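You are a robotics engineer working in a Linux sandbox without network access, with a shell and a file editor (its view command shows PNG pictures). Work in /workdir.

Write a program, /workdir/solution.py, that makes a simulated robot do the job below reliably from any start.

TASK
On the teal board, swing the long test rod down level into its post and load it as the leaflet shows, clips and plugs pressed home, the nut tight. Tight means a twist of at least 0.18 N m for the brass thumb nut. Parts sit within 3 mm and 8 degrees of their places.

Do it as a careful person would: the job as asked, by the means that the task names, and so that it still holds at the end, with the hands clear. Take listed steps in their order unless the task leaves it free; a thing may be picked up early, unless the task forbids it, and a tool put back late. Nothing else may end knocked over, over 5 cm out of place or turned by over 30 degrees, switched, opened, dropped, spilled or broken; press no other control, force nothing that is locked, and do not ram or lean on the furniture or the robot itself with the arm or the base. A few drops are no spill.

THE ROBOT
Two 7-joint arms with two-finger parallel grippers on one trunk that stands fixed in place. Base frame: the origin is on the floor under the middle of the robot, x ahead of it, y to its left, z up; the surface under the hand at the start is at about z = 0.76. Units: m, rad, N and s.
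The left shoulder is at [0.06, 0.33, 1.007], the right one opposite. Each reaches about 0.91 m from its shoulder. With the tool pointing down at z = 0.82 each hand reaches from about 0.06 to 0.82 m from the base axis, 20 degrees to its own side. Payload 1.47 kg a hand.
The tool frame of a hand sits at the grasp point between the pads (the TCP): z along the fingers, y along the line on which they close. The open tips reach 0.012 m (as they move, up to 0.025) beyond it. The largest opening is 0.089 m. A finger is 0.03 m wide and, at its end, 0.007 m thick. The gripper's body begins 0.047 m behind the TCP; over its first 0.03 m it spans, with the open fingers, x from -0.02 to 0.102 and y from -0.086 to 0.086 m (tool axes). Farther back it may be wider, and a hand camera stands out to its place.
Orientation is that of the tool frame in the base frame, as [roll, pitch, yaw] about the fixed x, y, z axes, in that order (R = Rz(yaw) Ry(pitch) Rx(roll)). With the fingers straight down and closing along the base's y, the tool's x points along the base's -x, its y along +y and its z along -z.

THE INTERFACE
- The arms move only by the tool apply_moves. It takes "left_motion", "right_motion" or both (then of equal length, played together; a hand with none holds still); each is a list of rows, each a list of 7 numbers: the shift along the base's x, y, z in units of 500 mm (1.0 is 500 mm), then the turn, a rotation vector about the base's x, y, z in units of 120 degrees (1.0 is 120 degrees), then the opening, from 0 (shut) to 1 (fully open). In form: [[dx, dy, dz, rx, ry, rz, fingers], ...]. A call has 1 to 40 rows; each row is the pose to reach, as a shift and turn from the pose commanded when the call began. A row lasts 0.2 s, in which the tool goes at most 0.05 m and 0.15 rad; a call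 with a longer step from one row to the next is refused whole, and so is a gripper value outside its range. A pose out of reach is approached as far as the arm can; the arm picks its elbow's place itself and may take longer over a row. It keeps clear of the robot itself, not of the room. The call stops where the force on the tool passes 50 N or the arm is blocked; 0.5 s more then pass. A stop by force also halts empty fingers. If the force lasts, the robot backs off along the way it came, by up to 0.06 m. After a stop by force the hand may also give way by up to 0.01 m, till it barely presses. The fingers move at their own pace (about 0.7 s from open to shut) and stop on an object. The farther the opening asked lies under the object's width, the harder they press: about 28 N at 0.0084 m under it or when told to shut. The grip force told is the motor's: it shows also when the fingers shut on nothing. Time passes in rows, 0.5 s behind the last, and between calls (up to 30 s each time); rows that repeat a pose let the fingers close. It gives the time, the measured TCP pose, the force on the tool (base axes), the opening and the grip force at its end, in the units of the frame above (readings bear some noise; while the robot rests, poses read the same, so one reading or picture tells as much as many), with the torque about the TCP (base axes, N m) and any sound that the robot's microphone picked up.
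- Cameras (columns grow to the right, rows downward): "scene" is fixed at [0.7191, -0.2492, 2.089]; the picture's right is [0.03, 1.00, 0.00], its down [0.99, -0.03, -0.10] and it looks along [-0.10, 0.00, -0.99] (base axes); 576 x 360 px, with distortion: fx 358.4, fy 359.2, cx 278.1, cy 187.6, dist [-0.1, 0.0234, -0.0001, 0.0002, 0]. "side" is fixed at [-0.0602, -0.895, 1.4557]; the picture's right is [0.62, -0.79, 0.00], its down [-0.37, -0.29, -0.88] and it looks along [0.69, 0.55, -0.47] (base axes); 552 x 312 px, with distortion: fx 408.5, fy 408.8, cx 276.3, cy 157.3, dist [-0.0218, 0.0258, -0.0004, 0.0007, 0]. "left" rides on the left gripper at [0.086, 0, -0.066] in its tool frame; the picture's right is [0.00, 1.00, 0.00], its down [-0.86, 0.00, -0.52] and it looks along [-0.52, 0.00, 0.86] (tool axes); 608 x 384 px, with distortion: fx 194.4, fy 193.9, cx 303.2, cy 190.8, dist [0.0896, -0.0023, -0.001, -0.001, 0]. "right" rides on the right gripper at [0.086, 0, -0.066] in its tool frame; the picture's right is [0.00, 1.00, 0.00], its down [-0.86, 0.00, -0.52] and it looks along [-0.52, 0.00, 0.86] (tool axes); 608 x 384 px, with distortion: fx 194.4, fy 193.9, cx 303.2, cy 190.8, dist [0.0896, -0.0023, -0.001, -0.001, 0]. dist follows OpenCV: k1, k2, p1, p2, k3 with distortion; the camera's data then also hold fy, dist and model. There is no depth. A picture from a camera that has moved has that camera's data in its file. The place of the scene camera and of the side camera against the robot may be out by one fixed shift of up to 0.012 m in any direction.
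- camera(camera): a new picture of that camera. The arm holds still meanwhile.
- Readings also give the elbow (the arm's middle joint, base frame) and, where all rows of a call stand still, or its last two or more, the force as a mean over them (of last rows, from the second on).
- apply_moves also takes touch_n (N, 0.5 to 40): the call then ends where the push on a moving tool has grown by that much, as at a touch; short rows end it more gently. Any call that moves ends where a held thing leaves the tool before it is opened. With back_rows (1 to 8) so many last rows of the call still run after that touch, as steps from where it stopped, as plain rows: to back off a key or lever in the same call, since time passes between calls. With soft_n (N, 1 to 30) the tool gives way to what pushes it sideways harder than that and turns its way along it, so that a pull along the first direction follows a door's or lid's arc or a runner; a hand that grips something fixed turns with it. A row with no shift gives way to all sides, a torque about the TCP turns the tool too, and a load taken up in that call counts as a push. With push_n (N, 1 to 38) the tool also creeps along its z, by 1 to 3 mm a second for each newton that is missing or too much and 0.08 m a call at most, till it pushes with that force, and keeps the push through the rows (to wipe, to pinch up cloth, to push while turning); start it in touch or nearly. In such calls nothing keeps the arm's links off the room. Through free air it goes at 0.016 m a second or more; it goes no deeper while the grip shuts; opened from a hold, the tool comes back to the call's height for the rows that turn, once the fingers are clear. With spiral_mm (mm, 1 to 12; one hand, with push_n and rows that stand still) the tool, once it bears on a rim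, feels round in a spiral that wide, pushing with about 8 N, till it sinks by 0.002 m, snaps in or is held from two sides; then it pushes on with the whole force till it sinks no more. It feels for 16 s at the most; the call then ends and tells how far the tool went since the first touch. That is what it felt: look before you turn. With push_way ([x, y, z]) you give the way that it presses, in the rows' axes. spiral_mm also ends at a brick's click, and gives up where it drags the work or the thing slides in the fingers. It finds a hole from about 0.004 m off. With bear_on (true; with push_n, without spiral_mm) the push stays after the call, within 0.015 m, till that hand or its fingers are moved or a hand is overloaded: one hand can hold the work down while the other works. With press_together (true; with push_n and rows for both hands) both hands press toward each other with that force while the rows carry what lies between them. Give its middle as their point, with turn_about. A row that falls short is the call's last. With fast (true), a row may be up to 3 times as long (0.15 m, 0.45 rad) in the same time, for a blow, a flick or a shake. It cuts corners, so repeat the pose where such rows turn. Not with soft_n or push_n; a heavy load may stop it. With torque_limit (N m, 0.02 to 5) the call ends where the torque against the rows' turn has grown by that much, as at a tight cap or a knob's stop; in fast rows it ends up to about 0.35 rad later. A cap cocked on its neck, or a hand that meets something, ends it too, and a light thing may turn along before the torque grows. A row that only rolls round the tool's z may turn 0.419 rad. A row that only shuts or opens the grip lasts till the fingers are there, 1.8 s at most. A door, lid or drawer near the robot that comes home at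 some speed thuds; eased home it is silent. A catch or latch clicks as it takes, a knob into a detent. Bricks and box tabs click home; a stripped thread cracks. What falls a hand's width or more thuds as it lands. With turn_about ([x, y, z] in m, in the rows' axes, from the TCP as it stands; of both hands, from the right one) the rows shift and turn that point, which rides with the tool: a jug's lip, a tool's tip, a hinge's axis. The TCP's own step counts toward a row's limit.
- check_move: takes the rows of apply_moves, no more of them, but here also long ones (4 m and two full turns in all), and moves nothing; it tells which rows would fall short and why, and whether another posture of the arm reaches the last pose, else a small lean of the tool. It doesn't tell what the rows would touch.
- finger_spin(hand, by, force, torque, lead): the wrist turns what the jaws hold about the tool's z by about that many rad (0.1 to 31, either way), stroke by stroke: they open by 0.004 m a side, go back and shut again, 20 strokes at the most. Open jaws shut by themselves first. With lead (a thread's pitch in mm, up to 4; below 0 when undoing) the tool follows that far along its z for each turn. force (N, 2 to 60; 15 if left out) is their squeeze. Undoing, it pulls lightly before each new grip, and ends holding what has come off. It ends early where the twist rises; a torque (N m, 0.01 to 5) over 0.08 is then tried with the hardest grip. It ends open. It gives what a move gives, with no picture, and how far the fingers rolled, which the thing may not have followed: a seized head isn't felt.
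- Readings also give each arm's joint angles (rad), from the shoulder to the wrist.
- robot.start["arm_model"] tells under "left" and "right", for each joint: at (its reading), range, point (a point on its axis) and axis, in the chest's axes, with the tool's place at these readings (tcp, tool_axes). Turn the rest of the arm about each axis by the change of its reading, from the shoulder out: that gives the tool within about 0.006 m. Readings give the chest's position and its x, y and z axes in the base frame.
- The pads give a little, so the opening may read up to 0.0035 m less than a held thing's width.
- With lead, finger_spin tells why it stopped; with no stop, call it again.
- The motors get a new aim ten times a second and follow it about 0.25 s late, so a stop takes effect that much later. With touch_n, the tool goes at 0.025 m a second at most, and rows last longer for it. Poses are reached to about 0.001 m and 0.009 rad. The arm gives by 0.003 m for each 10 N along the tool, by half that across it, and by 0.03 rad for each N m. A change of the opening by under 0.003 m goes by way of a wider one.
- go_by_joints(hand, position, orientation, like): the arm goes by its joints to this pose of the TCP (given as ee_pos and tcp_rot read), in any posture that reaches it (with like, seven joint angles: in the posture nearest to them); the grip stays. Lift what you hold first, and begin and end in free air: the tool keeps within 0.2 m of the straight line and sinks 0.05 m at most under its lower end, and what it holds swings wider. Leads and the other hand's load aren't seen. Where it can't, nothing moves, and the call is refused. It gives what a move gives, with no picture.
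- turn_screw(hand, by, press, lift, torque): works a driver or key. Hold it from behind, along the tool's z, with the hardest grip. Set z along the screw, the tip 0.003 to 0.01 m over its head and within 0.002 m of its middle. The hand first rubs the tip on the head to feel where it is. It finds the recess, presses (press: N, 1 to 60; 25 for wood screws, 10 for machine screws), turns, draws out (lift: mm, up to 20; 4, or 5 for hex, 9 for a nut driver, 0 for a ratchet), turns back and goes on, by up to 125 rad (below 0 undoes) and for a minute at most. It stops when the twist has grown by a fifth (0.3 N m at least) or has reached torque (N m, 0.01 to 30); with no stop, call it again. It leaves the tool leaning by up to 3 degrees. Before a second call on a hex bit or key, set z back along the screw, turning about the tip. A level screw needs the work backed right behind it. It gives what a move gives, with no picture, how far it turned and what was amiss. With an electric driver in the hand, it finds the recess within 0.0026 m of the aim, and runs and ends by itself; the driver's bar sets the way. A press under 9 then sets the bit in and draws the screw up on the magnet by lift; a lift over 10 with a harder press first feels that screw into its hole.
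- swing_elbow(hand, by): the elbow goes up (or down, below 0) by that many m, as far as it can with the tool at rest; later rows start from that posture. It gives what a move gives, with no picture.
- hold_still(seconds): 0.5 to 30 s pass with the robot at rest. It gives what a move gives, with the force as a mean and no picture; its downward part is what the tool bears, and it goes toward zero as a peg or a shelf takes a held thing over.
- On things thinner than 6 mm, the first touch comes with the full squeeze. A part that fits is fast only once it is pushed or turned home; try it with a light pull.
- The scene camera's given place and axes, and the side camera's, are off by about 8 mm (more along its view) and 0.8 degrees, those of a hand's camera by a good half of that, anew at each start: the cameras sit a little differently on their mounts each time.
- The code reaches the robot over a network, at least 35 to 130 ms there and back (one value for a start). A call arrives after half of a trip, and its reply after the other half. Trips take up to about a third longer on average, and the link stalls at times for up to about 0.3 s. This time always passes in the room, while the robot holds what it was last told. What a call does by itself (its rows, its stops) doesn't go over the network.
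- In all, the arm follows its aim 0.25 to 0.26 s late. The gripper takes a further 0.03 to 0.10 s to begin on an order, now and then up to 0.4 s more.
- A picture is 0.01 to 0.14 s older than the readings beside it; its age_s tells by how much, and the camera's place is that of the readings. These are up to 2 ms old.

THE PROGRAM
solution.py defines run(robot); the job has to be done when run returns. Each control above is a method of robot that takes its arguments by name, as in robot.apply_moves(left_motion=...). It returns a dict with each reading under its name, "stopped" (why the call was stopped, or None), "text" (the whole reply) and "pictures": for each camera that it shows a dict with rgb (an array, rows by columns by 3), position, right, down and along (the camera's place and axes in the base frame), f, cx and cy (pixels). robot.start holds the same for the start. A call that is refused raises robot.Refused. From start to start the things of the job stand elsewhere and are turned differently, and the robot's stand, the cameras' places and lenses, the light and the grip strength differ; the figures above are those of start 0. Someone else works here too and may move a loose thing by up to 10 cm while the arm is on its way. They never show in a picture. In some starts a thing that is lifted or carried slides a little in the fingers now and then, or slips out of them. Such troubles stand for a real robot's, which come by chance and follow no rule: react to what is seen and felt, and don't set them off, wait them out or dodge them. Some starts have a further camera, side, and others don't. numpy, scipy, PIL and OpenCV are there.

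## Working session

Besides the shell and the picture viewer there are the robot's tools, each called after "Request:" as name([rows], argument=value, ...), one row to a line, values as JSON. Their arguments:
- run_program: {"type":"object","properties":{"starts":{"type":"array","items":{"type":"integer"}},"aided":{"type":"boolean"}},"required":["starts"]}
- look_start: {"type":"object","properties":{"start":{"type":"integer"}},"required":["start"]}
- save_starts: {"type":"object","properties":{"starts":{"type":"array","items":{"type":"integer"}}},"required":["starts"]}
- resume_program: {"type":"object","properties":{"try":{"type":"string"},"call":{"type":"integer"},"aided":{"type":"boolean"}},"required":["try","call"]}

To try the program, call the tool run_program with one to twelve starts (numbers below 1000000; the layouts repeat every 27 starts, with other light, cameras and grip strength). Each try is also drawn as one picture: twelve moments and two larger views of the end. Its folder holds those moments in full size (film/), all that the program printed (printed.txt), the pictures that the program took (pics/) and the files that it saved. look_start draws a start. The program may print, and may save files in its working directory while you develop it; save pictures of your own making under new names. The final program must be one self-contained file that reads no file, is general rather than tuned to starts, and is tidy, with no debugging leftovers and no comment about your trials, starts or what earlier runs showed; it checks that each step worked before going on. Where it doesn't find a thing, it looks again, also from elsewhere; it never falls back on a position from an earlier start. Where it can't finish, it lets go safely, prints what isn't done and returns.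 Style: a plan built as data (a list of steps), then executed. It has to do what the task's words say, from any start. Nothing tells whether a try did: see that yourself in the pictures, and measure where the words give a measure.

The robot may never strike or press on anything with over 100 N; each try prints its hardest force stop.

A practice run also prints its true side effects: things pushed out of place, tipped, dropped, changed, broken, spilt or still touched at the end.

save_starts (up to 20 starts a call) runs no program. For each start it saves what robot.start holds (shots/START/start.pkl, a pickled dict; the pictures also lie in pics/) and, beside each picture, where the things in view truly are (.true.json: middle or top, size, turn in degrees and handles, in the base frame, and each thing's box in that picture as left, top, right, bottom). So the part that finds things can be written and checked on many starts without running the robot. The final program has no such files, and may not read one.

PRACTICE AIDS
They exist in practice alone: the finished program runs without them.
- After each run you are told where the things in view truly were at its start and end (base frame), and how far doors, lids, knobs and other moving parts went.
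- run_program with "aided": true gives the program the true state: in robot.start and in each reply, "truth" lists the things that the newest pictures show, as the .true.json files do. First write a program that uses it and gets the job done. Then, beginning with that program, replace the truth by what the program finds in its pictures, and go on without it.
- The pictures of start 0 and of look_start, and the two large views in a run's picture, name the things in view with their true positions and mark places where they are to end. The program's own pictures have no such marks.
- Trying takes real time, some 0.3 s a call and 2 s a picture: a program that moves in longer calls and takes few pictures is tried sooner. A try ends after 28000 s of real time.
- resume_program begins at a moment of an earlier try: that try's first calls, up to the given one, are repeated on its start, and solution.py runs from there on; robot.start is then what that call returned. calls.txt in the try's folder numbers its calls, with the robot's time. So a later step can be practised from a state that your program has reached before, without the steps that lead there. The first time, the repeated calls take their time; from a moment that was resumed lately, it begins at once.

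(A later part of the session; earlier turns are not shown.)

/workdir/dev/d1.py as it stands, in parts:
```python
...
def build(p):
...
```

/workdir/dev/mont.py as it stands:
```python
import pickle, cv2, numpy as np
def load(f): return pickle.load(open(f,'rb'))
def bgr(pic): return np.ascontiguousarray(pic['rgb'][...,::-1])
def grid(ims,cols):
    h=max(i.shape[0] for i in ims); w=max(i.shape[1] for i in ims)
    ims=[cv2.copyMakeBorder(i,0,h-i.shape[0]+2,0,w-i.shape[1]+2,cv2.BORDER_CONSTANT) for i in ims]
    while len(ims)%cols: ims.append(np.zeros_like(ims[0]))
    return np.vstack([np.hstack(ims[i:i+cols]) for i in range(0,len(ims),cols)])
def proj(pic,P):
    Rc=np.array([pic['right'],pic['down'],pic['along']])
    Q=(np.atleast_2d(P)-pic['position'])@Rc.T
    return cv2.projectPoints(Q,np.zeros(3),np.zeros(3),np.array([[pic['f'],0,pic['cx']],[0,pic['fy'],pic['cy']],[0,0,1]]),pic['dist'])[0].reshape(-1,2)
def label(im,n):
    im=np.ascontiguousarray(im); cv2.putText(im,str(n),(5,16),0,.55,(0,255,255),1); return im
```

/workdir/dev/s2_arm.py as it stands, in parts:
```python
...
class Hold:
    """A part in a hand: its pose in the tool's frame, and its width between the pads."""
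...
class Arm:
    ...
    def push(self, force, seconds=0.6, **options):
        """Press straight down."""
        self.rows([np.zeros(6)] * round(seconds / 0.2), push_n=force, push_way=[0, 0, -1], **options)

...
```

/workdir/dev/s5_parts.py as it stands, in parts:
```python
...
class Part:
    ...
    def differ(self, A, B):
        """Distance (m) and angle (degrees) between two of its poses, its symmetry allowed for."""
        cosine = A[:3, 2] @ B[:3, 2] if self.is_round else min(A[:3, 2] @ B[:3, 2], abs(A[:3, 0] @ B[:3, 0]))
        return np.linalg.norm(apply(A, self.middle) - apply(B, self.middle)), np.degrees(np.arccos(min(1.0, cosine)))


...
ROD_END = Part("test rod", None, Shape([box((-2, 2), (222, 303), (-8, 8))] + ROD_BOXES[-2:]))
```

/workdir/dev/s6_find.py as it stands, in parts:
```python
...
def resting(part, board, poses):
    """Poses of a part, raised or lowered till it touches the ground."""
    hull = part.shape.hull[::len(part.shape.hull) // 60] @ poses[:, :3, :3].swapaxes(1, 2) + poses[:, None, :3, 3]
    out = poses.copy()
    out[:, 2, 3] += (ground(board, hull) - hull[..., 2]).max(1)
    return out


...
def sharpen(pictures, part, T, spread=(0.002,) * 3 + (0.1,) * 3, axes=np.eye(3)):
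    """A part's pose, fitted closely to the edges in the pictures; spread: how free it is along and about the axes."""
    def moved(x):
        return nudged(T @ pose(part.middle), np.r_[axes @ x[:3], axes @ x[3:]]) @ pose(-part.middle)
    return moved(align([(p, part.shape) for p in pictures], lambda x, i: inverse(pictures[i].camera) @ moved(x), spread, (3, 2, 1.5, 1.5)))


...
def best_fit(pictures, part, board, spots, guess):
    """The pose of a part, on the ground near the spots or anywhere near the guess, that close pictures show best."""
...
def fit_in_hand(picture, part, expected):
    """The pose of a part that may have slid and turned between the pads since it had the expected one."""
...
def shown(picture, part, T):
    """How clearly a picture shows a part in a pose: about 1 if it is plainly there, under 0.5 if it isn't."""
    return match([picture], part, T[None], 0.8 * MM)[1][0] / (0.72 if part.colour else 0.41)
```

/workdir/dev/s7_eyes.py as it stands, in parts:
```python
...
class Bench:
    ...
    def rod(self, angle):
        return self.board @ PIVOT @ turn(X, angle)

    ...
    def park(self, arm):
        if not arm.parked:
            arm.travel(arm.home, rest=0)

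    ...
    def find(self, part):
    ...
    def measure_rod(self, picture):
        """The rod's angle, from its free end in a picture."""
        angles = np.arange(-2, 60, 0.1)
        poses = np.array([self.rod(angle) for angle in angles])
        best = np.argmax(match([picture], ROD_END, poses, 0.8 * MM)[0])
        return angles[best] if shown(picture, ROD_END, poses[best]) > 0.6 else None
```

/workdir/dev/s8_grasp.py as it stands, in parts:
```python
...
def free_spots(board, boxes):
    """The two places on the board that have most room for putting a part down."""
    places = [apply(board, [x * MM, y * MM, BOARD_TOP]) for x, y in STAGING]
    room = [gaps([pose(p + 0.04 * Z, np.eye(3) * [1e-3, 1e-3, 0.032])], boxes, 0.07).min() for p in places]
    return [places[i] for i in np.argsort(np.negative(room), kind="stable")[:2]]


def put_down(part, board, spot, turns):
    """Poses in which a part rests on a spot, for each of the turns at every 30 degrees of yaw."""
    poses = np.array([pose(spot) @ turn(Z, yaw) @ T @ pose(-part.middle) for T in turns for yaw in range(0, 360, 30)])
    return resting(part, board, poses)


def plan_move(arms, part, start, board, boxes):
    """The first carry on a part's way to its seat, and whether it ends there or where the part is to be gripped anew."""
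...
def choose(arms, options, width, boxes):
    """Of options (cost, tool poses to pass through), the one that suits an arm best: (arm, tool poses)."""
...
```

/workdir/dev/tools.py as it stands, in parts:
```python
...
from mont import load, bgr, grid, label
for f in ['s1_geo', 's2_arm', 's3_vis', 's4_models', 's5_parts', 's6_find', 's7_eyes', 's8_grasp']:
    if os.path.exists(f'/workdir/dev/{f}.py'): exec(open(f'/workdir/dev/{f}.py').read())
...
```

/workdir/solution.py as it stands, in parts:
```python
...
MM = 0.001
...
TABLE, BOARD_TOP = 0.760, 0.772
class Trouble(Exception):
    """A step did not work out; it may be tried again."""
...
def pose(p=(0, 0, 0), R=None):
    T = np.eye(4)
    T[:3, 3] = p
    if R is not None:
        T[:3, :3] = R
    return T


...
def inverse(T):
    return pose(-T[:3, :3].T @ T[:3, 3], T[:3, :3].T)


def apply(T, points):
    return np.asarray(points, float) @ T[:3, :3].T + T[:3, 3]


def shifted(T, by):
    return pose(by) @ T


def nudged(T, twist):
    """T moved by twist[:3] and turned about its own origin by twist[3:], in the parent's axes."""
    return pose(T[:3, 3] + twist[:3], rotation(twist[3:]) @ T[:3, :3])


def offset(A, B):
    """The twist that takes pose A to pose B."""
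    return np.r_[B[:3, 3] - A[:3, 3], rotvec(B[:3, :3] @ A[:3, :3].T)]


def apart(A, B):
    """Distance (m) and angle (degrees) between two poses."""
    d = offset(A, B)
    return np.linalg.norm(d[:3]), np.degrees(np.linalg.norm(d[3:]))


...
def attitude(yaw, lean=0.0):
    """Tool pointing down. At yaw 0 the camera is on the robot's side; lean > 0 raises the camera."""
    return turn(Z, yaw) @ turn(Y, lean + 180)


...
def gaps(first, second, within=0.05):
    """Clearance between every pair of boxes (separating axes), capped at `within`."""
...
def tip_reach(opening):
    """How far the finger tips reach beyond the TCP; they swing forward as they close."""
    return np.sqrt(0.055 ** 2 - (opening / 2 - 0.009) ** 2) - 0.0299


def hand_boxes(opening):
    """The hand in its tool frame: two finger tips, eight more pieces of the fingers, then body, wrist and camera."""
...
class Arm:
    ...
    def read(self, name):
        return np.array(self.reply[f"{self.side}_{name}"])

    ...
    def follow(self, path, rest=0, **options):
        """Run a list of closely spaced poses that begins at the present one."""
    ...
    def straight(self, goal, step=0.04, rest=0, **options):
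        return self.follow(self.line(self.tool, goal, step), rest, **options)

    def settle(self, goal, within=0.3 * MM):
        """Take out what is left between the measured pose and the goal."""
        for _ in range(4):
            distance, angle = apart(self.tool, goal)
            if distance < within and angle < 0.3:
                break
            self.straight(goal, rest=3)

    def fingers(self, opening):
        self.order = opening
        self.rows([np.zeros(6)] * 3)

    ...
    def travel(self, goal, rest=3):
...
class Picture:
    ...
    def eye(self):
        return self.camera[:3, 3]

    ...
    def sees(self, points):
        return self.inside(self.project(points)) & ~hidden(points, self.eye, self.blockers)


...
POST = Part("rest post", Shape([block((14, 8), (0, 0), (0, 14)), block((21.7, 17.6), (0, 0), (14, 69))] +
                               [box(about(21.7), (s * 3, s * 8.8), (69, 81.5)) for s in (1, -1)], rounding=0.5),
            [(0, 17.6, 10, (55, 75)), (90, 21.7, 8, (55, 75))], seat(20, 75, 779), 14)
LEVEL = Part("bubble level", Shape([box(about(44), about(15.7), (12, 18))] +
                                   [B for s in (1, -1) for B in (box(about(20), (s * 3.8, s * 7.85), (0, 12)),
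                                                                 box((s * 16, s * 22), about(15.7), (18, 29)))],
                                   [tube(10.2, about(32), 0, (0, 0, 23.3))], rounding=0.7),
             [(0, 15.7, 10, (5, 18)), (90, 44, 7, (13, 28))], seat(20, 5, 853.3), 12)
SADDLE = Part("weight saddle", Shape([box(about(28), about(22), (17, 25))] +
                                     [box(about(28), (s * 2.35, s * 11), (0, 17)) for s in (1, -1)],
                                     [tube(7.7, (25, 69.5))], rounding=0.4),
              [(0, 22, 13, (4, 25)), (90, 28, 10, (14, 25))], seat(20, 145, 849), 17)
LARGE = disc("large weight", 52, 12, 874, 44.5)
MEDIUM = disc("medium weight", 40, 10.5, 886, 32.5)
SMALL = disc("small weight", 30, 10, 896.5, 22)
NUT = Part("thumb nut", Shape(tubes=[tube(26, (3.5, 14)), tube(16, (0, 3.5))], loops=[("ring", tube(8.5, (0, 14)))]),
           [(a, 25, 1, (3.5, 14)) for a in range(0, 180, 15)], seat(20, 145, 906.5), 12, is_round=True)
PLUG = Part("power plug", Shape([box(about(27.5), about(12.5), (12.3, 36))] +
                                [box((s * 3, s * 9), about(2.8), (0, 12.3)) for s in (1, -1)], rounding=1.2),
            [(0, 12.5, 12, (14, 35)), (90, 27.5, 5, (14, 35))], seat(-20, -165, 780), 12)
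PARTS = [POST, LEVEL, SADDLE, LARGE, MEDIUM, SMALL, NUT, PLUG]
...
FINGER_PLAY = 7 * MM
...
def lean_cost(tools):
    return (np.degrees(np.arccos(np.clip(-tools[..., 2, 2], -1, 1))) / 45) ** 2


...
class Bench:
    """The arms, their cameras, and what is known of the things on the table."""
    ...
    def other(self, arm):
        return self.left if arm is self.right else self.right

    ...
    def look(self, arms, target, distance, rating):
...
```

```bash
cd /workdir; cat > dev/s9_work.py <<'EOF'


# ---------------------------------------------------------------- doing the work

class Fitter(Bench):
    """The steps of the job. Each looks first at how things stand, so any of them can be tried again."""

    def is_home(self, part, T, above=0.0):
        """Whether a part is in its place, or no more than a given height straight above it."""
        home = self.board @ part.seat
        distance, angle = part.differ(T, shifted(home, Z * np.clip(T[2, 3] - home[2, 3], 0, above)))
        return distance < 0.002 and angle < (12 if above else 6)

    def back_off(self, arm, opening, way):
        arm.fingers(opening)
        arm.hold = None
        arm.straight(shifted(arm.tool, 0.04 * way), rest=2, touch_n=15)

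    def confirm(self, arm, part):
        """Make sure that a part still lies where it was found."""
        picture = self.picture(arm, part)
        T = sharpen([picture], part, self.places[part], (0.001,) * 3 + (0.02,) * 3)
        if picture.sees(apply(T, part.shape.hull)).mean() > 0.4 and shown(picture, part, T) < 0.4:
            raise Trouble(f"the {part.name} is no longer where it was")

    def approach(self, arm, tool, width, part=None):
        """Bring the open fingers round something, and shut them on it."""
        self.park(self.other(arm))
        arm.fingers(width + 2 * FINGER_PLAY)
        arm.travel(tool @ pose([0, 0, -0.05]))
        try:
            if part:
                self.confirm(arm, part)
            arm.settle(tool @ pose([0, 0, -0.05]), 0.5 * MM)
            if arm.straight(tool, rest=3, touch_n=4) is None:
                arm.settle(tool)
            if apart(arm.tool, tool)[0] > 0.003:
                raise Trouble("something is in the fingers' way")
            if part:
                self.confirm(arm, part)
            arm.fingers(0)
            if abs(arm.opening - width) > 0.0035:
                raise Trouble(f"the fingers shut to {arm.opening / MM:.0f} mm instead of {width / MM:.0f}")
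        except Trouble:
            self.back_off(arm, width + 2 * FINGER_PLAY, -tool[:3, 2])
            raise

    def pick(self, part, arm, grasp):
        self.approach(arm, self.places[part] @ grasp.tool, grasp.width, part)
        planned = inverse(grasp.tool)
        miss = offset(planned @ pose(grasp.tool[:3, 3]), inverse(arm.tool) @ self.places.pop(part) @ pose(grasp.tool[:3, 3]))
        T = nudged(planned @ pose(grasp.tool[:3, 3]), miss * [1, 0, 1, 0, 1, 0]) @ pose(-grasp.tool[:3, 3])
        arm.hold = Hold(part, T, grasp.width)
        heights = [h for h in (0.005, 0.01, 0.016, 0.022) if gaps(shifted(arm.tool, h * Z) @ hand_boxes(grasp.width), self.boxes()).min() > MM]
        arm.straight(shifted(arm.tool, max(heights, default=0.004) * Z), step=0.005, rest=2)
        self.check_hold(arm)

    def still_held(self, arm):
        """Raise if the part has left the fingers, and note that it must lie somewhere below them."""
        if arm.opening < arm.hold.width - 0.005 or "left the" in (arm.reply["stopped"] or ""):
            part, T = arm.hold.part, arm.tool @ arm.hold.T
            self.places[part], arm.hold = resting(part, self.board, T[None])[0], None
            raise Trouble(f"the {part.name} slipped out of the fingers")

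    def check_hold(self, arm):
        """See how the part sits between the pads now; returns how far it is from where it was thought to be."""
        self.still_held(arm)
        part, picture = arm.hold.part, self.picture(arm)
        expected = picture.carrier @ arm.hold.T
        T = fit_in_hand(picture, part, expected)
        if shown(picture, part, T) < 0.4:
            return 0.0
        arm.hold.T = inverse(picture.carrier) @ T
        return np.linalg.norm(apply(T, part.shape.hull) - apply(expected, part.shape.hull), axis=1).max()

    def hover(self, arm, goal, height):
        """Bring the held part to a height above a goal pose; returns the tool's pose for the goal itself."""
        for _ in range(4):
            tool = goal @ inverse(arm.hold.T)
            above = shifted(tool, height * Z)
            distance, angle = apart(arm.tool, above)
            if distance > 0.006 or angle > 6:
                if gaps(shifted(tool, (arm.hold.part.proud + 0.004) * Z) @ hand_boxes(arm.opening), self.boxes()).min() < 0:
                    raise Trouble(f"the {arm.hold.part.name} sits badly in the fingers")
                arm.travel(above)
            arm.settle(above)
            if self.check_hold(arm) < 0.0015:
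                tool = goal @ inverse(arm.hold.T)
                arm.settle(shifted(tool, height * Z))
                return tool
        raise Trouble(f"the {arm.hold.part.name} does not stay put in the fingers")

    def lower(self, arm, depth):
        """Go straight down to a height, or till the touch."""
        arm.straight(shifted(arm.tool, Z * (depth - arm.tool[2, 3])), step=0.005, rest=2, touch_n=3)
        self.still_held(arm)

    def let_go(self, arm):
        part, T = arm.hold.part, arm.tool @ arm.hold.T
        self.back_off(arm, arm.hold.width + 2 * FINGER_PLAY, Z)
        self.places[part] = T

    def set_down(self, arm, goal):
        self.lower(arm, self.hover(arm, goal, 0.012)[2, 3] - 0.003)
        self.let_go(arm)

    def put_aside(self, arm):
        """Put down what a hand holds, however it sits in the fingers."""
        self.still_held(arm)
        part, boxes = arm.hold.part, self.boxes()
        turns = part.rests + [pose(R=(arm.tool @ arm.hold.T)[:3, :3])]
        stops = [(3.0 * (T is turns[-1]), stop) for spot in free_spots(self.board, boxes) for T in turns
                 for stop in put_down(part, self.board, spot, [T])]
        options = [(cost + lean_cost(stop @ inverse(arm.hold.T)), [shifted(stop, 0.012 * Z) @ inverse(arm.hold.T)]) for cost, stop in stops]
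        arm.travel(choose([arm], options, arm.hold.width, boxes)[1][0])
        self.lower(arm, arm.tool[2, 3] - 0.02)
        self.let_go(arm)

    def insert(self, arm, goal):
        """Put the held part into its place, feeling for the way in, and press it as far home as this grip allows."""
        part = arm.hold.part
        tool = self.hover(arm, shifted(goal, -part.proud * Z), part.entry + 0.007)
        clicks = arm.clicks
        for _ in range(3):
            self.lower(arm, tool[2, 3] + part.proud - 0.002)
            if arm.tool[2, 3] - tool[2, 3] > part.proud + 0.0025:
                arm.push(12, spiral_mm=4)
                self.still_held(arm)
            if arm.tool[2, 3] - tool[2, 3] < part.proud + 0.0025:
                break
        if arm.tool[2, 3] - tool[2, 3] > part.entry - 0.003:
            arm.straight(shifted(arm.tool, 0.012 * Z), rest=2)
            raise Trouble(f"the {part.name} does not go in")
        if part.push and not part.proud:
            arm.push(part.push, 1.6)
        self.let_go(arm)
        return arm.clicks > clicks

    def press(self, part):
        """Press a part home from above with shut fingers."""
        top = self.board @ part.seat @ pose([0, 0, part.shape.hull[:, 2].max()])
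        options = [((lean / 15) ** 2, [pose(top[:3, 3]) @ attitude(yaw, lean) @ pose([0, 0, -tip_reach(0) - 0.014])])
                   for yaw in range(0, 360, 15) for lean in (0, 8, -8, 16, -16)]
        arm, (tool,) = choose(self.arms, options, 0.0, self.boxes(part))
        self.park(self.other(arm))
        arm.fingers(0)
        arm.travel(shifted(pose(top[:3, 3], tool[:3, :3]) @ pose([0, 0, -tip_reach(0)]), 0.02 * Z))
        arm.straight(shifted(arm.tool, -0.02 * Z), step=0.005, rest=2, touch_n=4)
        arm.push(part.push, 4.0)
        arm.straight(shifted(arm.tool, 0.04 * Z), rest=2)

    def fit(self, part):
        """Bring a part to its place, by way of a fresh grip where one grip won't do, and see that it is home."""
        play = part.entry - 0.003 if part.push or part.proud else 0.0
        for _ in range(4):
            if self.is_home(part, self.find(part), play):
                break
            carry, direct = plan_move(self.arms, part, self.places[part], self.board, self.boxes(part))
            self.pick(part, carry.arm, carry.grasp)
            if not direct:
                self.set_down(carry.arm, carry.goal)
                continue
            snapped = self.insert(carry.arm, carry.goal)
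            picture = self.picture(carry.arm, part)
            T = best_fit([picture], part, self.board, [], self.places[part])
            if shown(picture, part, T) > 0.6 and self.is_home(part, T, play):
                self.places[part] = T
                if not part.push or snapped and self.is_home(part, T):
                    return
                break
        else:
            raise Trouble(f"the {part.name} is not in its place")
        if part.push:
            self.press(part)
            if not self.is_home(part, self.find(part)):
                raise Trouble(f"the {part.name} is not pressed home")

    def see_rod(self):
        tip = apply(self.rod(self.rod_angle), [0, 0.27, 0])
        for distance in (0.13, 0.25):
            angle = self.measure_rod(self.look(ROD_END, tip, distance, lambda yaws, ways: 6 * (1 + ways[:, 0])))
            if angle is not None:
                self.rod_angle = angle
                return angle
        raise Trouble("the rod's end is not in view")

    def swing_rod(self):
        """Take the rod near its end, lead it down its arc and press it into the post."""
        start = self.see_rod()

        def tools(grip, angles):
            return [self.rod(angle) @ pose([0, 0.241, -0.006]) @ grip @ pose([0, 0, -tip_reach(0.004)]) for angle in angles]
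        grips = [attitude(yaw, lean) @ pose([0, 0, -0.0155 * abs(np.sin(np.radians(lean))) / 2]) for yaw in (-90, 90) for lean in range(-45, 46, 15)]
        options = [(lean_cost(grip) * 2, tools(grip, np.linspace(start, 0, 6))) for grip in grips]
        arm, chosen = choose(self.arms, options, 0.004, self.boxes(ROD_END))
        grip = next(g for g, (_, option) in zip(grips, options) if np.allclose(option, chosen))
        self.approach(arm, chosen[0], 0.004)
        stopped = arm.follow(tools(grip, np.linspace(start, min(start, 7), 24)), rest=2, soft_n=15)
        stopped = stopped or arm.follow(tools(grip, np.linspace(min(start, 7), -0.8, 10)), rest=2, touch_n=8)
        if apart(arm.tool, chosen[-1])[0] < 0.012:
            arm.push(15, 1.6)
        reached = apply(inverse(self.rod(0)), (arm.tool @ inverse(grip @ pose([0, 0, -tip_reach(0.004)])))[:3, 3])
        self.rod_angle = np.degrees(np.arctan2(reached[2], reached[1]) + 0.006 / 0.241)
        self.back_off(arm, 0.004 + 2 * FINGER_PLAY, -arm.tool[:3, 2])
        if abs(self.see_rod()) > 0.5:
            raise Trouble("the rod is not level in its post")
        self.rod_angle = 0.0

    def tighten_nut(self):
        """Take the nut squarely from above and run it down the pin till it is tight."""
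        if not self.is_home(NUT, self.places.get(NUT, np.eye(4)), NUT.entry - 0.003):
            self.fit(NUT)
        width, axis = NUT.holds[0][1] * MM, apply(self.board @ NUT.seat, [0, 0, 0]) * [1, 1, 0]
        middle = axis + Z * (self.places[NUT][2, 3] + 0.0055)
        options = [(0.0, [pose(middle + Z * tip_reach(width)) @ attitude(yaw)]) for yaw in range(0, 360, 15)]
        arm, (tool,) = choose(self.arms, options, width, self.boxes(NUT))
        self.approach(arm, tool, width)
        tight = 0
        for _ in range(6):
            arm.push(5)
            arm.reply = self.robot.finger_spin(hand=arm.side, by=20, force=15, torque=NUT_TORQUE, lead=NUT_PITCH)
            tight = tight + 1 if "rose to the torque" in arm.reply["text"] else 0
            if tight == 2:
                break
            arm.fingers(0)
        self.back_off(arm, width + 2 * FINGER_PLAY, Z)
        self.places[NUT] = self.board @ NUT.seat
        if not self.is_home(NUT, self.find(NUT)) or tight < 2:
            raise Trouble("the nut is not tight on the weights")

    def clear_hands(self):
        for arm in self.arms:
            if arm.hold:
                with contextlib.suppress(Trouble):
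                    self.put_aside(arm)
            if arm.hold:
                self.lower(arm, TABLE)
                self.let_go(arm)

    def withdraw(self):
        for arm in sorted(self.arms, key=lambda arm: arm.tool[2, 3]):
            self.park(arm)


NUT_TORQUE, NUT_PITCH = 0.3, 1.25
TRIES = 5
PLAN = [("find the board and the parts", Fitter.survey),
        ("press the rest post into its socket", Fitter.fit, POST),
        ("swing the rod down into the post", Fitter.swing_rod),
        ("clip the bubble level onto the rod", Fitter.fit, LEVEL),
        ("clip the saddle onto the rod's end", Fitter.fit, SADDLE),
        ("put the large weight on the saddle", Fitter.fit, LARGE),
        ("put the medium weight on it", Fitter.fit, MEDIUM),
        ("put the small weight on it", Fitter.fit, SMALL),
        ("put the thumb nut on the pin", Fitter.fit, NUT),
        ("tighten the thumb nut", Fitter.tighten_nut),
        ("press the power plug into its socket", Fitter.fit, PLUG),
        ("take the hands clear", Fitter.withdraw)]


def attempt(fitter, title, step, *arguments):
    for _ in range(TRIES):
        try:
            step(fitter, *arguments)
            print("done:", title)
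            return True
        except (Trouble, fitter.robot.Refused) as trouble:
            print(f"trouble ({title}): {trouble}")
            with contextlib.suppress(Trouble):
                fitter.clear_hands()
    return False


def run(robot):
    fitter = Fitter(robot)
    for i, step in enumerate(PLAN):
        if not attempt(fitter, *step):
            print("NOT DONE:", "; ".join(title for title, *_ in PLAN[i:-1]) or step[0])
            if fitter.board is not None:
                attempt(fitter, *PLAN[-1])
            return
EOF
cat > dev/dbg.py <<'EOF'


# ================================================================ DEV ONLY
import pickle, time, traceback
np.set_printoptions(precision=2, suppress=True, linewidth=200)
_S = {'f': None, 'n': 0, 't': 0.0, 'calls': 0, 'log': []}
def _rel(part, T):
    f = _S['f']; c = apply(inverse(f.board) @ T, part.middle) * 1000; d, a = part.differ(T, f.board @ part.seat) if part.seat is not None else (1, 0)
    if d < .02: return 'seat+%s a%.1f' % ((apply(T, part.middle) - apply(f.board @ part.seat, part.middle)) * 1000, a)
    return '%s tilt %.0f' % (c.round(), np.degrees(np.arccos(np.clip(T[2, 2], -1, 1))))
def _say(*a): print('  [%.0f #%d p%d]' % (_S['t'], _S['calls'], _S['n']), *a, flush=True)
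def _wrap(owner, name, after):
    old = getattr(owner, name) if isinstance(owner, type) else globals()[name]
    def new(*a, **k):
        r = old(*a, **k); after(r, *a, **k); return r
    setattr(owner, name, new) if isinstance(owner, type) else globals().__setitem__(name, new)
def _state(f):
    return {'board': f.board, 'easel': f.easel, 'rod': f.rod_angle, 'places': {p.name: T for p, T in f.places.items()}, 'mounts': {a.side: m for a, m in f.mounts.items()},
            'hold': {a.side: a.hold and (a.hold.part.name, a.hold.T, a.hold.width) for a in f.arms}, 'order': {a.side: a.order for a in f.arms},
            'reply': {a.side: {k: v for k, v in a.reply.items() if k not in ('pictures', 'arm_model')} for a in f.arms}, 'calls': _S['calls']}
def _picture(p, f, arm, subject=None):
    _S['calls'] += 1; _S['n'] += 1; p.number = _S['n']
    _S['log'].append(dict(_state(f), n=_S['n'], side=arm.side, subject=subject and subject.name, carrier=p.carrier, hand=p.hand, blockers=p.blockers, fits=[],
                          jpg=cv2.imencode('.png', np.uint8(p.rgb))[1], focal=p.focal, centre=p.centre, lens=p.lens))
def _shown(r, p, part, T):
    if hasattr(p, 'number'): _S['log'][p.number - 1]['fits'].append((part.name, T, r))
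def _rows(r, arm, twists, **k):
    _S['calls'] += 1; _S['t'] = arm.reply.get('time', 0)
    extra = [l for l in arm.reply['text'].splitlines() if not l.startswith(('left_', 'right_', 'time', 'chest', 'left joints', 'right joints')) and l.strip()]
    if r or 'push_n' in k or any('heard' in l for l in extra):
        h = arm.hold
        _say(arm.side, {a: b for a, b in k.items() if a != 'push_way'}, 'F', arm.read('wrist_force'), 'w%.1f' % (arm.opening * 1000), _rel(h.part, arm.tool @ h.T) if h else (arm.tool[:3, 3] - _S['f'].board[:3, 3]) * 1000, '|', ' / '.join(extra)[:260])
_wrap(Bench, 'picture', _picture); _wrap(None, 'shown', _shown); _wrap(Arm, 'rows', _rows)
def _last(k): return ','.join('%.2f' % e['fits'][-1][2] for e in _S['log'][-k:] if e['fits'])
_wrap(Bench, 'survey', lambda r, f: _say('board', f.board[:2, 3] * 1000, *['%s %s;' % (p.name[-6:], _rel(p, T)) for p, T in f.places.items()]))
_wrap(Bench, 'inspect', lambda r, f, part, g: _say('inspect', part.name, _rel(part, g), '->', r is not None and _rel(part, r), _last(2)))
_wrap(Bench, 'measure_rod', lambda r, f, p: _say('rod', r, _last(1)))
_wrap(None, 'plan_move', lambda r, *a: _say('plan', r[0].arm.side, '%.1f' % r[0].cost, r[0].grasp.kind, 'direct' if r[1] else 'stage ' + _rel(a[1], r[0].goal)))
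_wrap(Fitter, 'check_hold', lambda r, f, arm: _say('hold moved %.1f' % (r * 1000), _last(1), 'w%.1f' % (arm.opening * 1000)))
_wrap(Fitter, 'confirm', lambda r, f, arm, part: _say('confirm', _last(1)))
_wrap(Fitter, 'is_home', lambda r, f, part, T, above=0: part.differ(T, f.board @ part.seat)[0] < .02 and _say('home?', part.name, r, _rel(part, T), _last(1)))
_init = Bench.__init__
def _new_init(f, robot):
    _S['f'] = f
    if RESUME:
        robot.start['arm_model'] = pickle.load(open('/workdir/shots/%d/start.pkl' % RESUME['layout'], 'rb'))['arm_model']
    _init(f, robot)
    spin = robot.finger_spin
    def finger_spin(**k):
        r = spin(**k); _S['calls'] += 1
        _say('spin', (np.array(r[k['hand'] + '_ee_pos']) - f.board[:3, 3]) * 1000, ' / '.join(l for l in r['text'].splitlines() if not l.startswith(('left_', 'right_', 'time', 'chest', 'left joints', 'right joints')))[:260]); return r
    robot.finger_spin = finger_spin
    if RESUME:
        e = pickle.load(open(RESUME['log'], 'rb'))[RESUME['picture'] - 1]; by = {p.name: p for p in PARTS}
        f.board, f.easel, f.rod_angle, f.places = e['board'], e['easel'], e['rod'], {by[n]: T for n, T in e['places'].items()}
        for a in f.arms:
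            f.mounts[a], a.order = e['mounts'][a.side], e['order'][a.side]; h = e['hold'][a.side]; a.hold = h and Hold(by[h[0]], h[1], h[2])
        _S['calls'] = e['calls']
Bench.__init__ = _new_init
RESUME = None
_run = run
def run(robot):
    if RESUME: PLAN[:] = PLAN[RESUME['step']:RESUME.get('until')]
    try: _run(robot)
    except Exception: print(traceback.format_exc())
    finally: pickle.dump(_S['log'], open('log.pk', 'wb'))
EOF
cat > dev/build.sh <<'EOF'
#!/bin/bash
# build.sh [dbg [extra python line]]
cd /workdir; cat dev/s[1-9]_*.py > solution.py
if [ "$1" = dbg ]; then cat dev/dbg.py >> solution.py; echo "$2" >> solution.py; fi
python3 -B -c "import solution" && wc -l solution.py
EOF
chmod +x dev/build.sh; sed -i "s/'s8_grasp'\]/'s8_grasp', 's9_work']/" dev/tools.py; dev/build.sh dbg; grep -h "heard" runs/006_start12/printed.txt | head -5; grep -h -i "spin" -A1 runs/008_start12/printed.txt | head -20; head -5 runs/008_start12/calls.txt; grep -c . runs/010_start57/calls.txt
```

```text
1816 solution.py
      | right joints allow a turn about the tool's z of: [4.014, -2.618] / heard: snap / stopped in row 7 (right hand): the force on the tool changed by as much as was asked; the commanded pose now lies on the row's line, as far along as the tool got
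      | right joints allow a turn about the tool's z of: [3.142, -3.84] / heard: snap / stopped in row 6 (right hand): the force on the tool changed by as much as was asked; the commanded pose now lies on the row's line, as far along as the tool got
      | right joints allow a turn about the tool's z of: [4.189, -2.443] / heard: snap / stopped in row 7 (right hand): the force on the tool changed by as much as was asked; the commanded pose now lies on the row's line, as far along as the tool got
[494.3] spin: stop=None F=[0.2 0.2 0.5] T=[-0.04 -0.01  0.  ] open=38.4 grip=0.0 [    0.16     0.1      3.7     29.57     2.31 -2986.98]
      | fingers rolled: 18.675 / strokes: 7
--
[563.2] spin: stop=None F=[0.4 0.  0. ] T=[-0.02 -0.03  0.03] open=38.4 grip=0.1 [    0.36     0.7      0.3     21.48   -19.19 -2830.88]
      | fingers rolled: 18.675 / strokes: 7
--
[584.6] spin: stop=the twist at the wrist rose to the torque asked for F=[ 0.  -0.3  0.1] T=[-0.01  0.   -0.01] open=38.4 grip=0.0 [  0.56   0.7    0.7  -18.9  -16.03 499.12]
      | fingers rolled: 0.541 / strokes: 2 / stopped: the twist at the wrist rose to the torque asked for
--
[596.0] spin: stop=the twist at the wrist rose to the torque asked for F=[ 0.6 -0.1  0. ] T=[ 0.01 -0.04 -0.01] open=38.4 grip=0.0 [  0.56   0.5    0.6  -15.77 -15.25 429.09]
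      | fingers rolled: 0.035 / strokes: 2 / stopped: the twist at the wrist rose to the torque asked for
--
[607.3] spin: stop=the twist at the wrist rose to the torque asked for F=[ 0.   0.4 -0.2] T=[-0.01  0.01  0.  ] open=39.0 grip=0.1 [  0.66   0.7    0.6  -14.37 -12.4  388.08]
      | fingers rolled: 0.017 / strokes: 2 / stopped: the twist at the wrist rose to the torque asked for
1 4.1 s apply_moves
2 8.0 s apply_moves
3 11.3 s apply_moves
4 11.4 s camera
5 15.5 s apply_moves
47
```

```bash
cd /workdir; python3 - <<'EOF'
s = open('dev/s9_work.py').read()
s = s.replace('''        tight = 0
        for _ in range(6):
            arm.push(5)
''', '''        arm.push(6)
        tight = 0
        for _ in range(6):
''').replace('''                break
            arm.fingers(0)
        self.back_off''', '''                break
        self.back_off''')
open('dev/s9_work.py', 'w').write(s)
EOF
dev/build.sh dbg
```

```text
1815 solution.py
```

Request:
run_program(starts=[90])

```text
start 90: the program ran to its end; ended at 1420 s after 557 calls; force stops 1, the hardest at 50 N; side effects: none; picture: runs/013_start90/film.png
truly, at the start (base frame, m): large test weight middle [0.64, 0.328, 0.778], turned -110.0 degrees; medium test weight middle [0.392, 0.056, 0.772], turned 12.0 degrees; small test weight middle [0.388, 0.3, 0.765], turned 18.0 degrees; forked rest post middle [0.575, -0.19, 0.814], turned -90.0 degrees; weight saddle middle [0.441, 0.347, 0.807], turned -52.0 degrees; brass thumb nut middle [0.521, -0.216, 0.779], turned 88.0 degrees; clip-on bubble level middle [0.61, -0.252, 0.786], turned 145.0 degrees; power link plug middle [0.447, -0.006, 0.778], turned -176.0 degrees; long test rod middle [0.565, 0.02, 0.977],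 turned to 54.8 degrees (shut 0.0, open 55.0); torque stand middle [0.58, 0.07, 0.882], turned -90.0 degrees
truly, at the end (base frame, m): large test weight middle [0.566, 0.215, 0.879], turned -153.0 degrees; medium test weight middle [0.565, 0.215, 0.891], turned -176.0 degrees; small test weight middle [0.565, 0.215, 0.901], turned -2.0 degrees; forked rest post middle [0.565, 0.145, 0.82], turned -90.0 degrees; weight saddle middle [0.565, 0.215, 0.884], turned -89.0 degrees; brass thumb nut middle [0.565, 0.215, 0.913], turned 169.0 degrees; clip-on bubble level middle [0.565, 0.075, 0.868], turned -90.0 degrees; power link plug middle [0.525, -0.096, 0.798], turned -90.0 degrees
truly, parts that move: long test rod turns from 0 (shut) to 55 (open) degrees: 54.8 at the start, -0.1 to 54.8 on the way, -0.1 at the end; red motor switch turns from -12 (shut) to 12 (open) degrees: 12 at the start, 12 to 12 on the way, 12 at the end; yellow pointer turns from 0 (shut) to 140 (open) degrees: 97 at the start, 97 to 97 on the way, 97 at the end
2 -0.05 -2.35] a0.6 1.32,0.87
  [1265 #489 p100] home? power plug False seat+[ 0.72 -0.05 -2.35] a0.6 0.87
  [1265 #489 p100] plan left 2.0 (270, -15, 0, 5) direct
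  [1282 #494 p101] confirm 1.03
  [1296 #503 p102] confirm 0.67
  [1299 #505 p102] left {} F [-0.8 -0.1  0.3] w28.1 seat+[ 0.81 -0.96 19.65] a0.8 | heard: pop / stops so far: 1, the hardest at 50 N
  [1299 #506 p103] hold moved 21.4 1.06 w28.1
trouble (press the power plug into its socket): the power plug sits badly in the fingers
  [1308 #508 p103] left {'touch_n': 3} F [-0.8 -0.3  0.5] w28.1 [-88.  41. 798.] tilt 30 | stops so far: 1, the hardest at 50 N / stopped in row 2 (left hand): the force on the tool changed by as much as was asked; the commanded pose now lies on the row's line, as far along as the tool got
  [1326 #515 p105] inspect power plug [-88.  41. 798.] tilt 30 -> [-93.  49. 790.] tilt 0 1.20,1.13
  [1326 #515 p105] plan left 1.0 (270, -15, 0, 10) direct
  [1335 #518 p106] confirm 1.07
  [1349 #528 p107] confirm 1.07
  [1353 #531 p108] hold moved 2.8 0.86 w27.9
  [1365 #537 p109] hold moved 1.2 0.88 w27.9
  [1372 #542 p109] left {'touch_n': 3} F [ 2.3 -2.7 -1.4] w27.9 seat+[1.14 0.3  9.68] a0.3 | stops so far: 1, the hardest at 50 N / stopped in row 4 (left hand): the force on the tool changed by as much as was asked; the commanded pose now lies on the row's line, as far along as the tool got
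  [1382 #543 p109] left {'push_n': 12, 'spiral_mm': 4} F [-0.5 -0.4 -0.4] w27.9 seat+[ 1.51 -0.34  3.77] a1.8 | the left tool went since the first touch: [0.0016, -0.0013, -0.0043] / stops so far: 1, the hardest at 50 N / stopped in row 3 (left hand): it sank and bears again, or is held from two sides; the commanded pose is now the measured one
  [1385 #546 p110] home? power plug True seat+[1.27 0.07 2.8 ] a5.6 1.02
  [1392 #549 p110] left {'touch_n': 4} F [-0.2  0.8  0. ] w0.1 [ -23.   -165.16  844.8 ] | stops so far: 1, the hardest at 50 N / stopped in row 6 (left hand): the force on the tool changed by as much as was asked; the commanded pose now lies on the row's line, as far along as the tool got
  [1396 #550 p110] left {'push_n': 25} F [-5.4  7.9 24.9] w0.1 [ -22.2  -165.76  841.3 ] | heard: snap / stops so far: 1, the hardest at 50 N
  [1414 #556 p112] inspect power plug seat+[1.27 0.07 2.8 ] a5.6 -> seat+[-0.25  0.24 -0.49] a1.5 1.35,1.01
  [1414 #556 p112] home? power plug True seat+[-0.25  0.24 -0.49] a1.5 1.01
done: press the power plug into its socket
done: take the hands clear
```

```bash
cd /workdir; sed 's/stops so far: [^/]*//; s/the commanded pose.*//; s/: the force on the tool changed by as much as was asked//' runs/013_start90/printed.txt | cut -c1-230
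```

```text
done: find the board and the parts
  [79 #25 p10] inspect rest post [  30. -260.  814.] tilt 0 -> [  30. -262.  814.] tilt 2 0.82,0.79
  [79 #25 p10] plan left 2.1 (90, 15, -5, 10) direct
  [98 #30 p11] confirm 0.79
  [112 #40 p12] confirm 0.91
  [116 #43 p13] hold moved 0.7 0.90 w21.9
  [128 #49 p14] hold moved 0.7 0.81 w21.9
  [136 #54 p14] left {'touch_n': 3} F [-0.2 -0.1  1. ] w21.9 seat+[ 0.48 -0.39 10.53] a0.2 | stopped in row 4 (left hand); 
  [138 #55 p14] left {'push_n': 12, 'spiral_mm': 4} F [-0.7 -0.5 -0.4] w21.9 seat+[-0.33 -0.19 -0.23] a0.5 | the left tool went since the first touch: [-0.0011, 0.0001, -0.0009] / heard: snap / stopped in row 3 (left hand): it san
  [140 #56 p14] left {'push_n': 12} F [-6.2  2.5 12.2] w21.9 seat+[-0.22 -0.26 -0.2 ] a0.6 | 
  [144 #59 p15] home? rest post False seat+[ -0.98  -2.51 -13.05] a10.6 0.64
  [159 #64 p17] inspect rest post seat+[-0.22 -0.26 -0.2 ] a0.6 -> seat+[ 0.17 -0.45  0.61] a1.1 0.86,1.04
  [159 #64 p17] home? rest post True seat+[ 0.17 -0.45  0.61] a1.1 1.04
trouble (press the rest post into its socket): no free way for the left hand
  [170 #67 p17] left {} F [0.9 0.5 0.1] w0.0 [ 30.9   71.84 888.1 ] | / stopped in row 6 (left hand): the force on the tool passed its limit at 50 N (the readings are from after the stop); 
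  [191 #75 p19] inspect rest post seat+[ 0.17 -0.45  0.61] a1.1 -> seat+[-0.09 -0.63 -1.15] a0.0 0.72,0.93
  [191 #75 p19] home? rest post True seat+[-0.09 -0.63 -1.15] a0.0 0.93
trouble (press the rest post into its socket): no free way for the left hand
  [198 #77 p19] left {} F [-3.9 -3.6 19.6] w18.3 [ 17.3   56.74 885.3 ] | heard: pop / 
  [217 #85 p22] inspect rest post seat+[-0.09 -0.63 -1.15] a0.0 -> [ 20.  48. 800.] tilt 105 1.23,1.13
  [217 #85 p22] plan left 4.7 (0, -45, 9, 7) direct
  [235 #88 p23] confirm 1.16
  [247 #96 p24] confirm 1.22
  [251 #99 p25] hold moved 0.8 1.14 w18.0
  [264 #105 p26] hold moved 1.5 1.08 w18.0
  [270 #110 p27] hold moved 0.6 1.09 w18.0
  [278 #115 p27] left {'touch_n': 3} F [ 0.7 -1.4 -0.8] w18.0 seat+[-0.06 -2.4   0.38] a0.3 | heard: snap / / stopped in row 6 (left hand); 
  [280 #116 p27] left {'push_n': 12} F [-5.  -1.2 10.8] w18.0 seat+[ 0.   -2.55  0.35] a0.2 | 
  [284 #119 p28] home? rest post True seat+[-0.   -0.66 -1.15] a0.5 1.06
  [284 #119 p28] home? rest post True seat+[-0.   -0.66 -1.15] a0.5 1.06
done: press the rest post into its socket
  [298 #123 p29] rod 54.10000000000005 1.23
  [333 #138 p29] right {'push_n': 15} F [-9.  -8.3 14.2] w4.7 [ 20.1   99.54 875.1 ] | 
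  [344 #143 p30] rod 1.7763568394002505e-15 1.03
done: swing the rod down into the post
  [360 #147 p32] inspect bubble level [  65. -323.  787.] tilt 4 -> [  65. -323.  786.] tilt 0 0.93,1.03
  [360 #147 p32] plan right 1.6 (270, 15, 0, 5) direct
  [369 #150 p33] confirm 1.16
  [383 #160 p34] confirm 1.21
  [387 #163 p35] hold moved 1.7 0.93 w44.3
  [404 #170 p36] hold moved 1.2 0.85 w44.3
  [412 #175 p36] right {'touch_n': 3} F [ 0.  -0.6  0.2] w44.3 seat+[ 0.36  0.15 -0.01] a0.5 | heard: snap / / stopped in row 7 (right hand); 
  [414 #176 p36] right {'push_n': 12} F [-5.9 -4.2 12.1] w44.3 seat+[ 0.41  0.15 -0.1 ] a0.6 | 
  [419 #179 p37] home? bubble level True seat+[0.56 0.05 0.89] a1.8 1.00
  [419 #179 p37] home? bubble level True seat+[0.56 0.05 0.89] a1.8 1.00
done: clip the bubble level onto the rod
  [436 #185 p39] inspect weight saddle [-104.  277.  807.] tilt 0 -> [-104.  277.  807.] tilt 0 1.00,1.22
  [436 #185 p39] plan left 1.6 (0, 0, 0, 10) direct
  [445 #188 p40] confirm 1.27
  [455 #195 p41] confirm 1.43
  [459 #198 p42] hold moved 2.7 1.50 w22.0
  [468 #204 p43] hold moved 0.6 1.63 w22.0
  [476 #209 p43] left {'touch_n': 3} F [0.4 0.  0.4] w22.0 seat+[ 0.04 -0.71 10.99] a0.1 | / stopped in row 5 (left hand); 
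  [483 #210 p43] left {'push_n': 12, 'spiral_mm': 4} F [ 0.6  0.6 -0.6] w22.0 seat+[-0.59  1.76 -1.99] a0.7 | the left tool went since the first touch: [-0.0001, 0.0024, -0.0128] / heard: snap / / stopped in row 3 (left hand): it 
  [485 #211 p43] left {'push_n': 12} F [-4.4  2.2 10.5] w22.0 seat+[-0.49  1.76 -2.2 ] a0.7 | 
  [489 #214 p44] home? weight saddle True seat+[-0.65  1.03 -1.19] a1.7 1.39
  [489 #214 p44] home? weight saddle True seat+[-0.65  1.03 -1.19] a1.7 1.39
done: clip the saddle onto the rod's end
  [501 #219 p46] inspect large weight [ 95. 258. 780.] tilt 4 -> [ 95. 258. 778.] tilt 0 1.18,1.11
  [501 #219 p46] plan left 1.3 (0, 0, 0, 3.5) direct
  [511 #222 p47] confirm 1.27
  [516 #225 p48] confirm 1.18
  [520 #228 p49] hold moved 0.7 1.04 w51.8
  [530 #234 p50] hold moved 0.6 0.84 w51.8
  [536 #238 p50] left {'touch_n': 3} F [ 0.8  0.5 -2.3] w51.8 [ 20. 145. 924.] tilt 0 | / stopped in row 4 (left hand); 
  [540 #239 p50] left {'push_n': 12, 'spiral_mm': 4} F [-0.6  0.5  0.3] w51.8 seat+[-0.89  0.31 -1.12] a0.2 | the left tool went since the first touch: [-0.0003, 0.0001, -0.0436] / / stopped in row 3 (left hand): it sank and bears
  [544 #242 p51] home? large weight True seat+[-0.57  0.16 -0.16] a1.2 1.19
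done: put the large weight on the saddle
  [556 #247 p53] inspect medium weight [-154.  -14.  773.] tilt 20 -> [-154.  -14.  773.] tilt 22 1.25,1.25
  [556 #247 p53] plan left 2.7 (0, 15, 0, 0) direct
  [572 #251 p54] confirm 1.33
  [587 #261 p55] confirm 1.27
  [590 #264 p56] hold moved 2.1 1.04 w39.4
  [600 #268 p57] hold moved 0.5 1.17 w39.4
  [612 #276 p58] home? medium weight False seat+[0.18 0.13 1.32] a8.5 1.31
  [623 #281 p60] inspect medium weight seat+[-0.76  0.97 -0.85] a0.4 -> seat+[-0.55  0.69 -0.3 ] a0.6 1.26,1.32
  [623 #281 p60] home? medium weight True seat+[-0.55  0.69 -0.3 ] a0.6 1.32
done: put the medium weight on it
  [638 #286 p62] inspect small weight [-157.  230.  766.] tilt 177 -> [-157.  230.  765.] tilt 0 1.12,0.97
  [638 #286 p62] plan left 3.3 (0, -15, -12, 2) direct
  [650 #289 p63] confirm 0.94
  [660 #296 p64] confirm 0.94
  [664 #299 p65] hold moved 1.5 0.95 w30.1
  [674 #305 p66] hold moved 0.5 1.03 w30.1
  [681 #310 p66] left {'touch_n': 3} F [-1.6  1.  -0.9] w30.1 [ 19. 145. 922.] tilt 0 | / stopped in row 4 (left hand); 
  [684 #311 p66] left {'push_n': 12, 'spiral_mm': 4} F [-0.1  1.3  0.2] w30.1 seat+[-0.76 -0.25 -0.69] a1.4 | the left tool went since the first touch: [-0.0005, 0.0003, -0.0212] / / stopped in row 3 (left hand): it sank and bears
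  [688 #314 p67] home? small weight True seat+[-0.59 -0.45 -0.56] a1.4 1.00
done: put the small weight on it
  [713 #321 p69] inspect thumb nut [ -24. -287.  780.] tilt 4 -> [ -24. -286.  779.] tilt 0 1.06,1.04
  [713 #321 p69] plan left 1.6 (0, 15, 0, 3.5) direct
  [732 #325 p70] confirm 1.16
  [746 #335 p71] confirm 1.03
  [750 #338 p72] hold moved 14.3 1.09 w26.0
trouble (put the thumb nut on the pin): no free way for the left hand
  [756 #340 p72] left {'touch_n': 3} F [-1.2 -0.6 -0.4] w26.0 [-87.  38. 788.] tilt 17 | / stopped in row 3 (left hand); 
  [772 #347 p74] inspect thumb nut [-87.  38. 788.] tilt 17 -> [-90.  36. 779.] tilt 0 1.15,0.98
  [772 #347 p74] plan left 0.5 (0, 0, 0, 7) direct
  [777 #350 p75] confirm 1.05
  [792 #360 p76] confirm 1.02
  [796 #363 p77] hold moved 2.5 0.89 w26.1
  [805 #369 p78] hold moved 0.6 0.90 w26.1
  [813 #374 p78] left {'touch_n': 3} F [-0.3 -0.5  0.6] w26.1 seat+[ 0.66 -0.52 11.15] a0.3 | / stopped in row 4 (left hand); 
  [817 #375 p78] left {'push_n': 12, 'spiral_mm': 4} F [ 0.6 -0.1  0.1] w25.0 seat+[-1.27  0.57  4.54] a0.3 | the left tool went since the first touch: [-0.0027, 0.0008, -0.0061] / / stopped in row 3 (left hand): it sank and bears
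  [821 #378 p79] home? thumb nut True seat+[ 0.65 -0.3   9.62] a0.2 1.18
done: put the thumb nut on the pin
  [821 #378 p79] home? thumb nut True seat+[ 0.65 -0.3   9.62] a0.2 1.18
  [844 #391 p79] left {'push_n': 6} F [-2.8  0.7  7. ] w26.0 [ 20.6  145.14 946.9 ] | 
  [844 #392 p79] spin [ 20.5  144.94 943.6 ] / fingers rolled: 16.057 / strokes: 6
  [844 #393 p79] spin [ 20.3  145.14 939.8 ] / fingers rolled: 18.85 / strokes: 7
  [844 #394 p79] spin [ 20.6  145.34 939.4 ] / fingers rolled: 2.985 / strokes: 3 / stopped: the twist at the wrist rose to the torque asked for
  [844 #395 p79] spin [ 20.9  145.44 939.6 ] / fingers rolled: 1.03 / strokes: 2 / stopped: the twist at the wrist rose to the torque asked for
  [1037 #402 p81] inspect thumb nut seat+[0. 0. 0.] a0.0 -> seat+[-0.25  0.21  0.  ] a1.9 1.14,1.09
  [1037 #402 p81] home? thumb nut True seat+[-0.25  0.21  0.  ] a1.9 1.09
done: tighten the thumb nut
  [1051 #407 p83] inspect power plug [-98. -77. 779.] tilt 85 -> [-98. -76. 779.] tilt 92 1.09,0.88
  [1051 #407 p83] plan left 5.9 (270, -45, 9, 0) direct
  [1064 #410 p84] confirm 1.05
  [1074 #417 p85] confirm 1.09
  [1078 #420 p86] hold moved 0.8 0.85 w28.1
  [1096 #427 p87] hold moved 36.1 1.10 w28.1
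trouble (press the power plug into its socket): the power plug sits badly in the fingers
  [1103 #429 p87] left {'touch_n': 3} F [-0.5  0.1  1.6] w28.1 [-88.  -2. 785.] tilt 90 | / stopped in row 3 (left hand); 
  [1127 #437 p89] inspect power plug [-88.  -2. 785.] tilt 90 -> [-84.  -1. 779.] tilt 92 1.02,0.88
  [1127 #437 p89] plan left 5.9 (270, 45, -9, 0) direct
  [1144 #440 p90] confirm 0.98
  [1158 #450 p91] confirm 1.07
  [1162 #453 p92] hold moved 2.6 1.29 w28.0
  [1177 #460 p93] hold moved 1.1 1.14 w28.0
  [1184 #465 p93] left {'touch_n': 3} F [-0.3  1.1 -0.2] w28.0 seat+[-0.31 -0.38 10.87] a0.2 | / stopped in row 4 (left hand); 
  [1202 #466 p93] left {'push_n': 12, 'spiral_mm': 4} F [-6.9  7.4  9.7] w28.0 seat+[ 3.36 -0.73  1.7 ] a2.6 | the left tool went since the first touch: [0.0023, 0.0002, -0.007] / 
  [1206 #469 p94] home? power plug False seat+[2.33 0.48 1.01] a8.6 1.01
  [1222 #475 p96] inspect power plug seat+[ 3.36 -0.73  1.7 ] a2.6 -> seat+[ 0.83 -0.7   3.78] a2.2 1.37,0.82
  [1222 #475 p96] home? power plug True seat+[ 0.83 -0.7   3.78] a2.2 0.82
  [1231 #478 p96] left {'touch_n': 4} F [-0.5  0.1  0.3] w0.0 [ -22.   -164.56  844.2 ] | / stopped in row 6 (left hand); 
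  [1236 #479 p96] left {'push_n': 25} F [-6.5  8.8 24.1] w0.0 [ -21.6  -165.06  841.  ] | heard: snap / 
  [1253 #485 p98] inspect power plug seat+[ 0.83 -0.7   3.78] a2.2 -> seat+[ 0.61 -0.02 -2.35] a0.4 1.33,0.88
  [1253 #485 p98] home? power plug False seat+[ 0.61 -0.02 -2.35] a0.4 0.88
trouble (press the power plug into its socket): the power plug is not pressed home
  [1265 #489 p100] inspect power plug seat+[ 0.61 -0.02 -2.35] a0.4 -> seat+[ 0.72 -0.05 -2.35] a0.6 1.32,0.87
  [1265 #489 p100] home? power plug False seat+[ 0.72 -0.05 -2.35] a0.6 0.87
  [1265 #489 p100] plan left 2.0 (270, -15, 0, 5) direct
  [1282 #494 p101] confirm 1.03
  [1296 #503 p102] confirm 0.67
  [1299 #505 p102] left {} F [-0.8 -0.1  0.3] w28.1 seat+[ 0.81 -0.96 19.65] a0.8 | heard: pop / 
  [1299 #506 p103] hold moved 21.4 1.06 w28.1
trouble (press the power plug into its socket): the power plug sits badly in the fingers
  [1308 #508 p103] left {'touch_n': 3} F [-0.8 -0.3  0.5] w28.1 [-88.  41. 798.] tilt 30 | / stopped in row 2 (left hand); 
  [1326 #515 p105] inspect power plug [-88.  41. 798.] tilt 30 -> [-93.  49. 790.] tilt 0 1.20,1.13
  [1326 #515 p105] plan left 1.0 (270, -15, 0, 10) direct
  [1335 #518 p106] confirm 1.07
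  [1349 #528 p107] confirm 1.07
  [1353 #531 p108] hold moved 2.8 0.86 w27.9
  [1365 #537 p109] hold moved 1.2 0.88 w27.9
  [1372 #542 p109] left {'touch_n': 3} F [ 2.3 -2.7 -1.4] w27.9 seat+[1.14 0.3  9.68] a0.3 | / stopped in row 4 (left hand); 
  [1382 #543 p109] left {'push_n': 12, 'spiral_mm': 4} F [-0.5 -0.4 -0.4] w27.9 seat+[ 1.51 -0.34  3.77] a1.8 | the left tool went since the first touch: [0.0016, -0.0013, -0.0043] / / stopped in row 3 (left hand): it sank and bea
  [1385 #546 p110] home? power plug True seat+[1.27 0.07 2.8 ] a5.6 1.02
  [1392 #549 p110] left {'touch_n': 4} F [-0.2  0.8  0. ] w0.1 [ -23.   -165.16  844.8 ] | / stopped in row 6 (left hand); 
  [1396 #550 p110] left {'push_n': 25} F [-5.4  7.9 24.9] w0.1 [ -22.2  -165.76  841.3 ] | heard: snap / 
  [1414 #556 p112] inspect power plug seat+[1.27 0.07 2.8 ] a5.6 -> seat+[-0.25  0.24 -0.49] a1.5 1.35,1.01
  [1414 #556 p112] home? power plug True seat+[-0.25  0.24 -0.49] a1.5 1.01
done: press the power plug into its socket
done: take the hands clear
```

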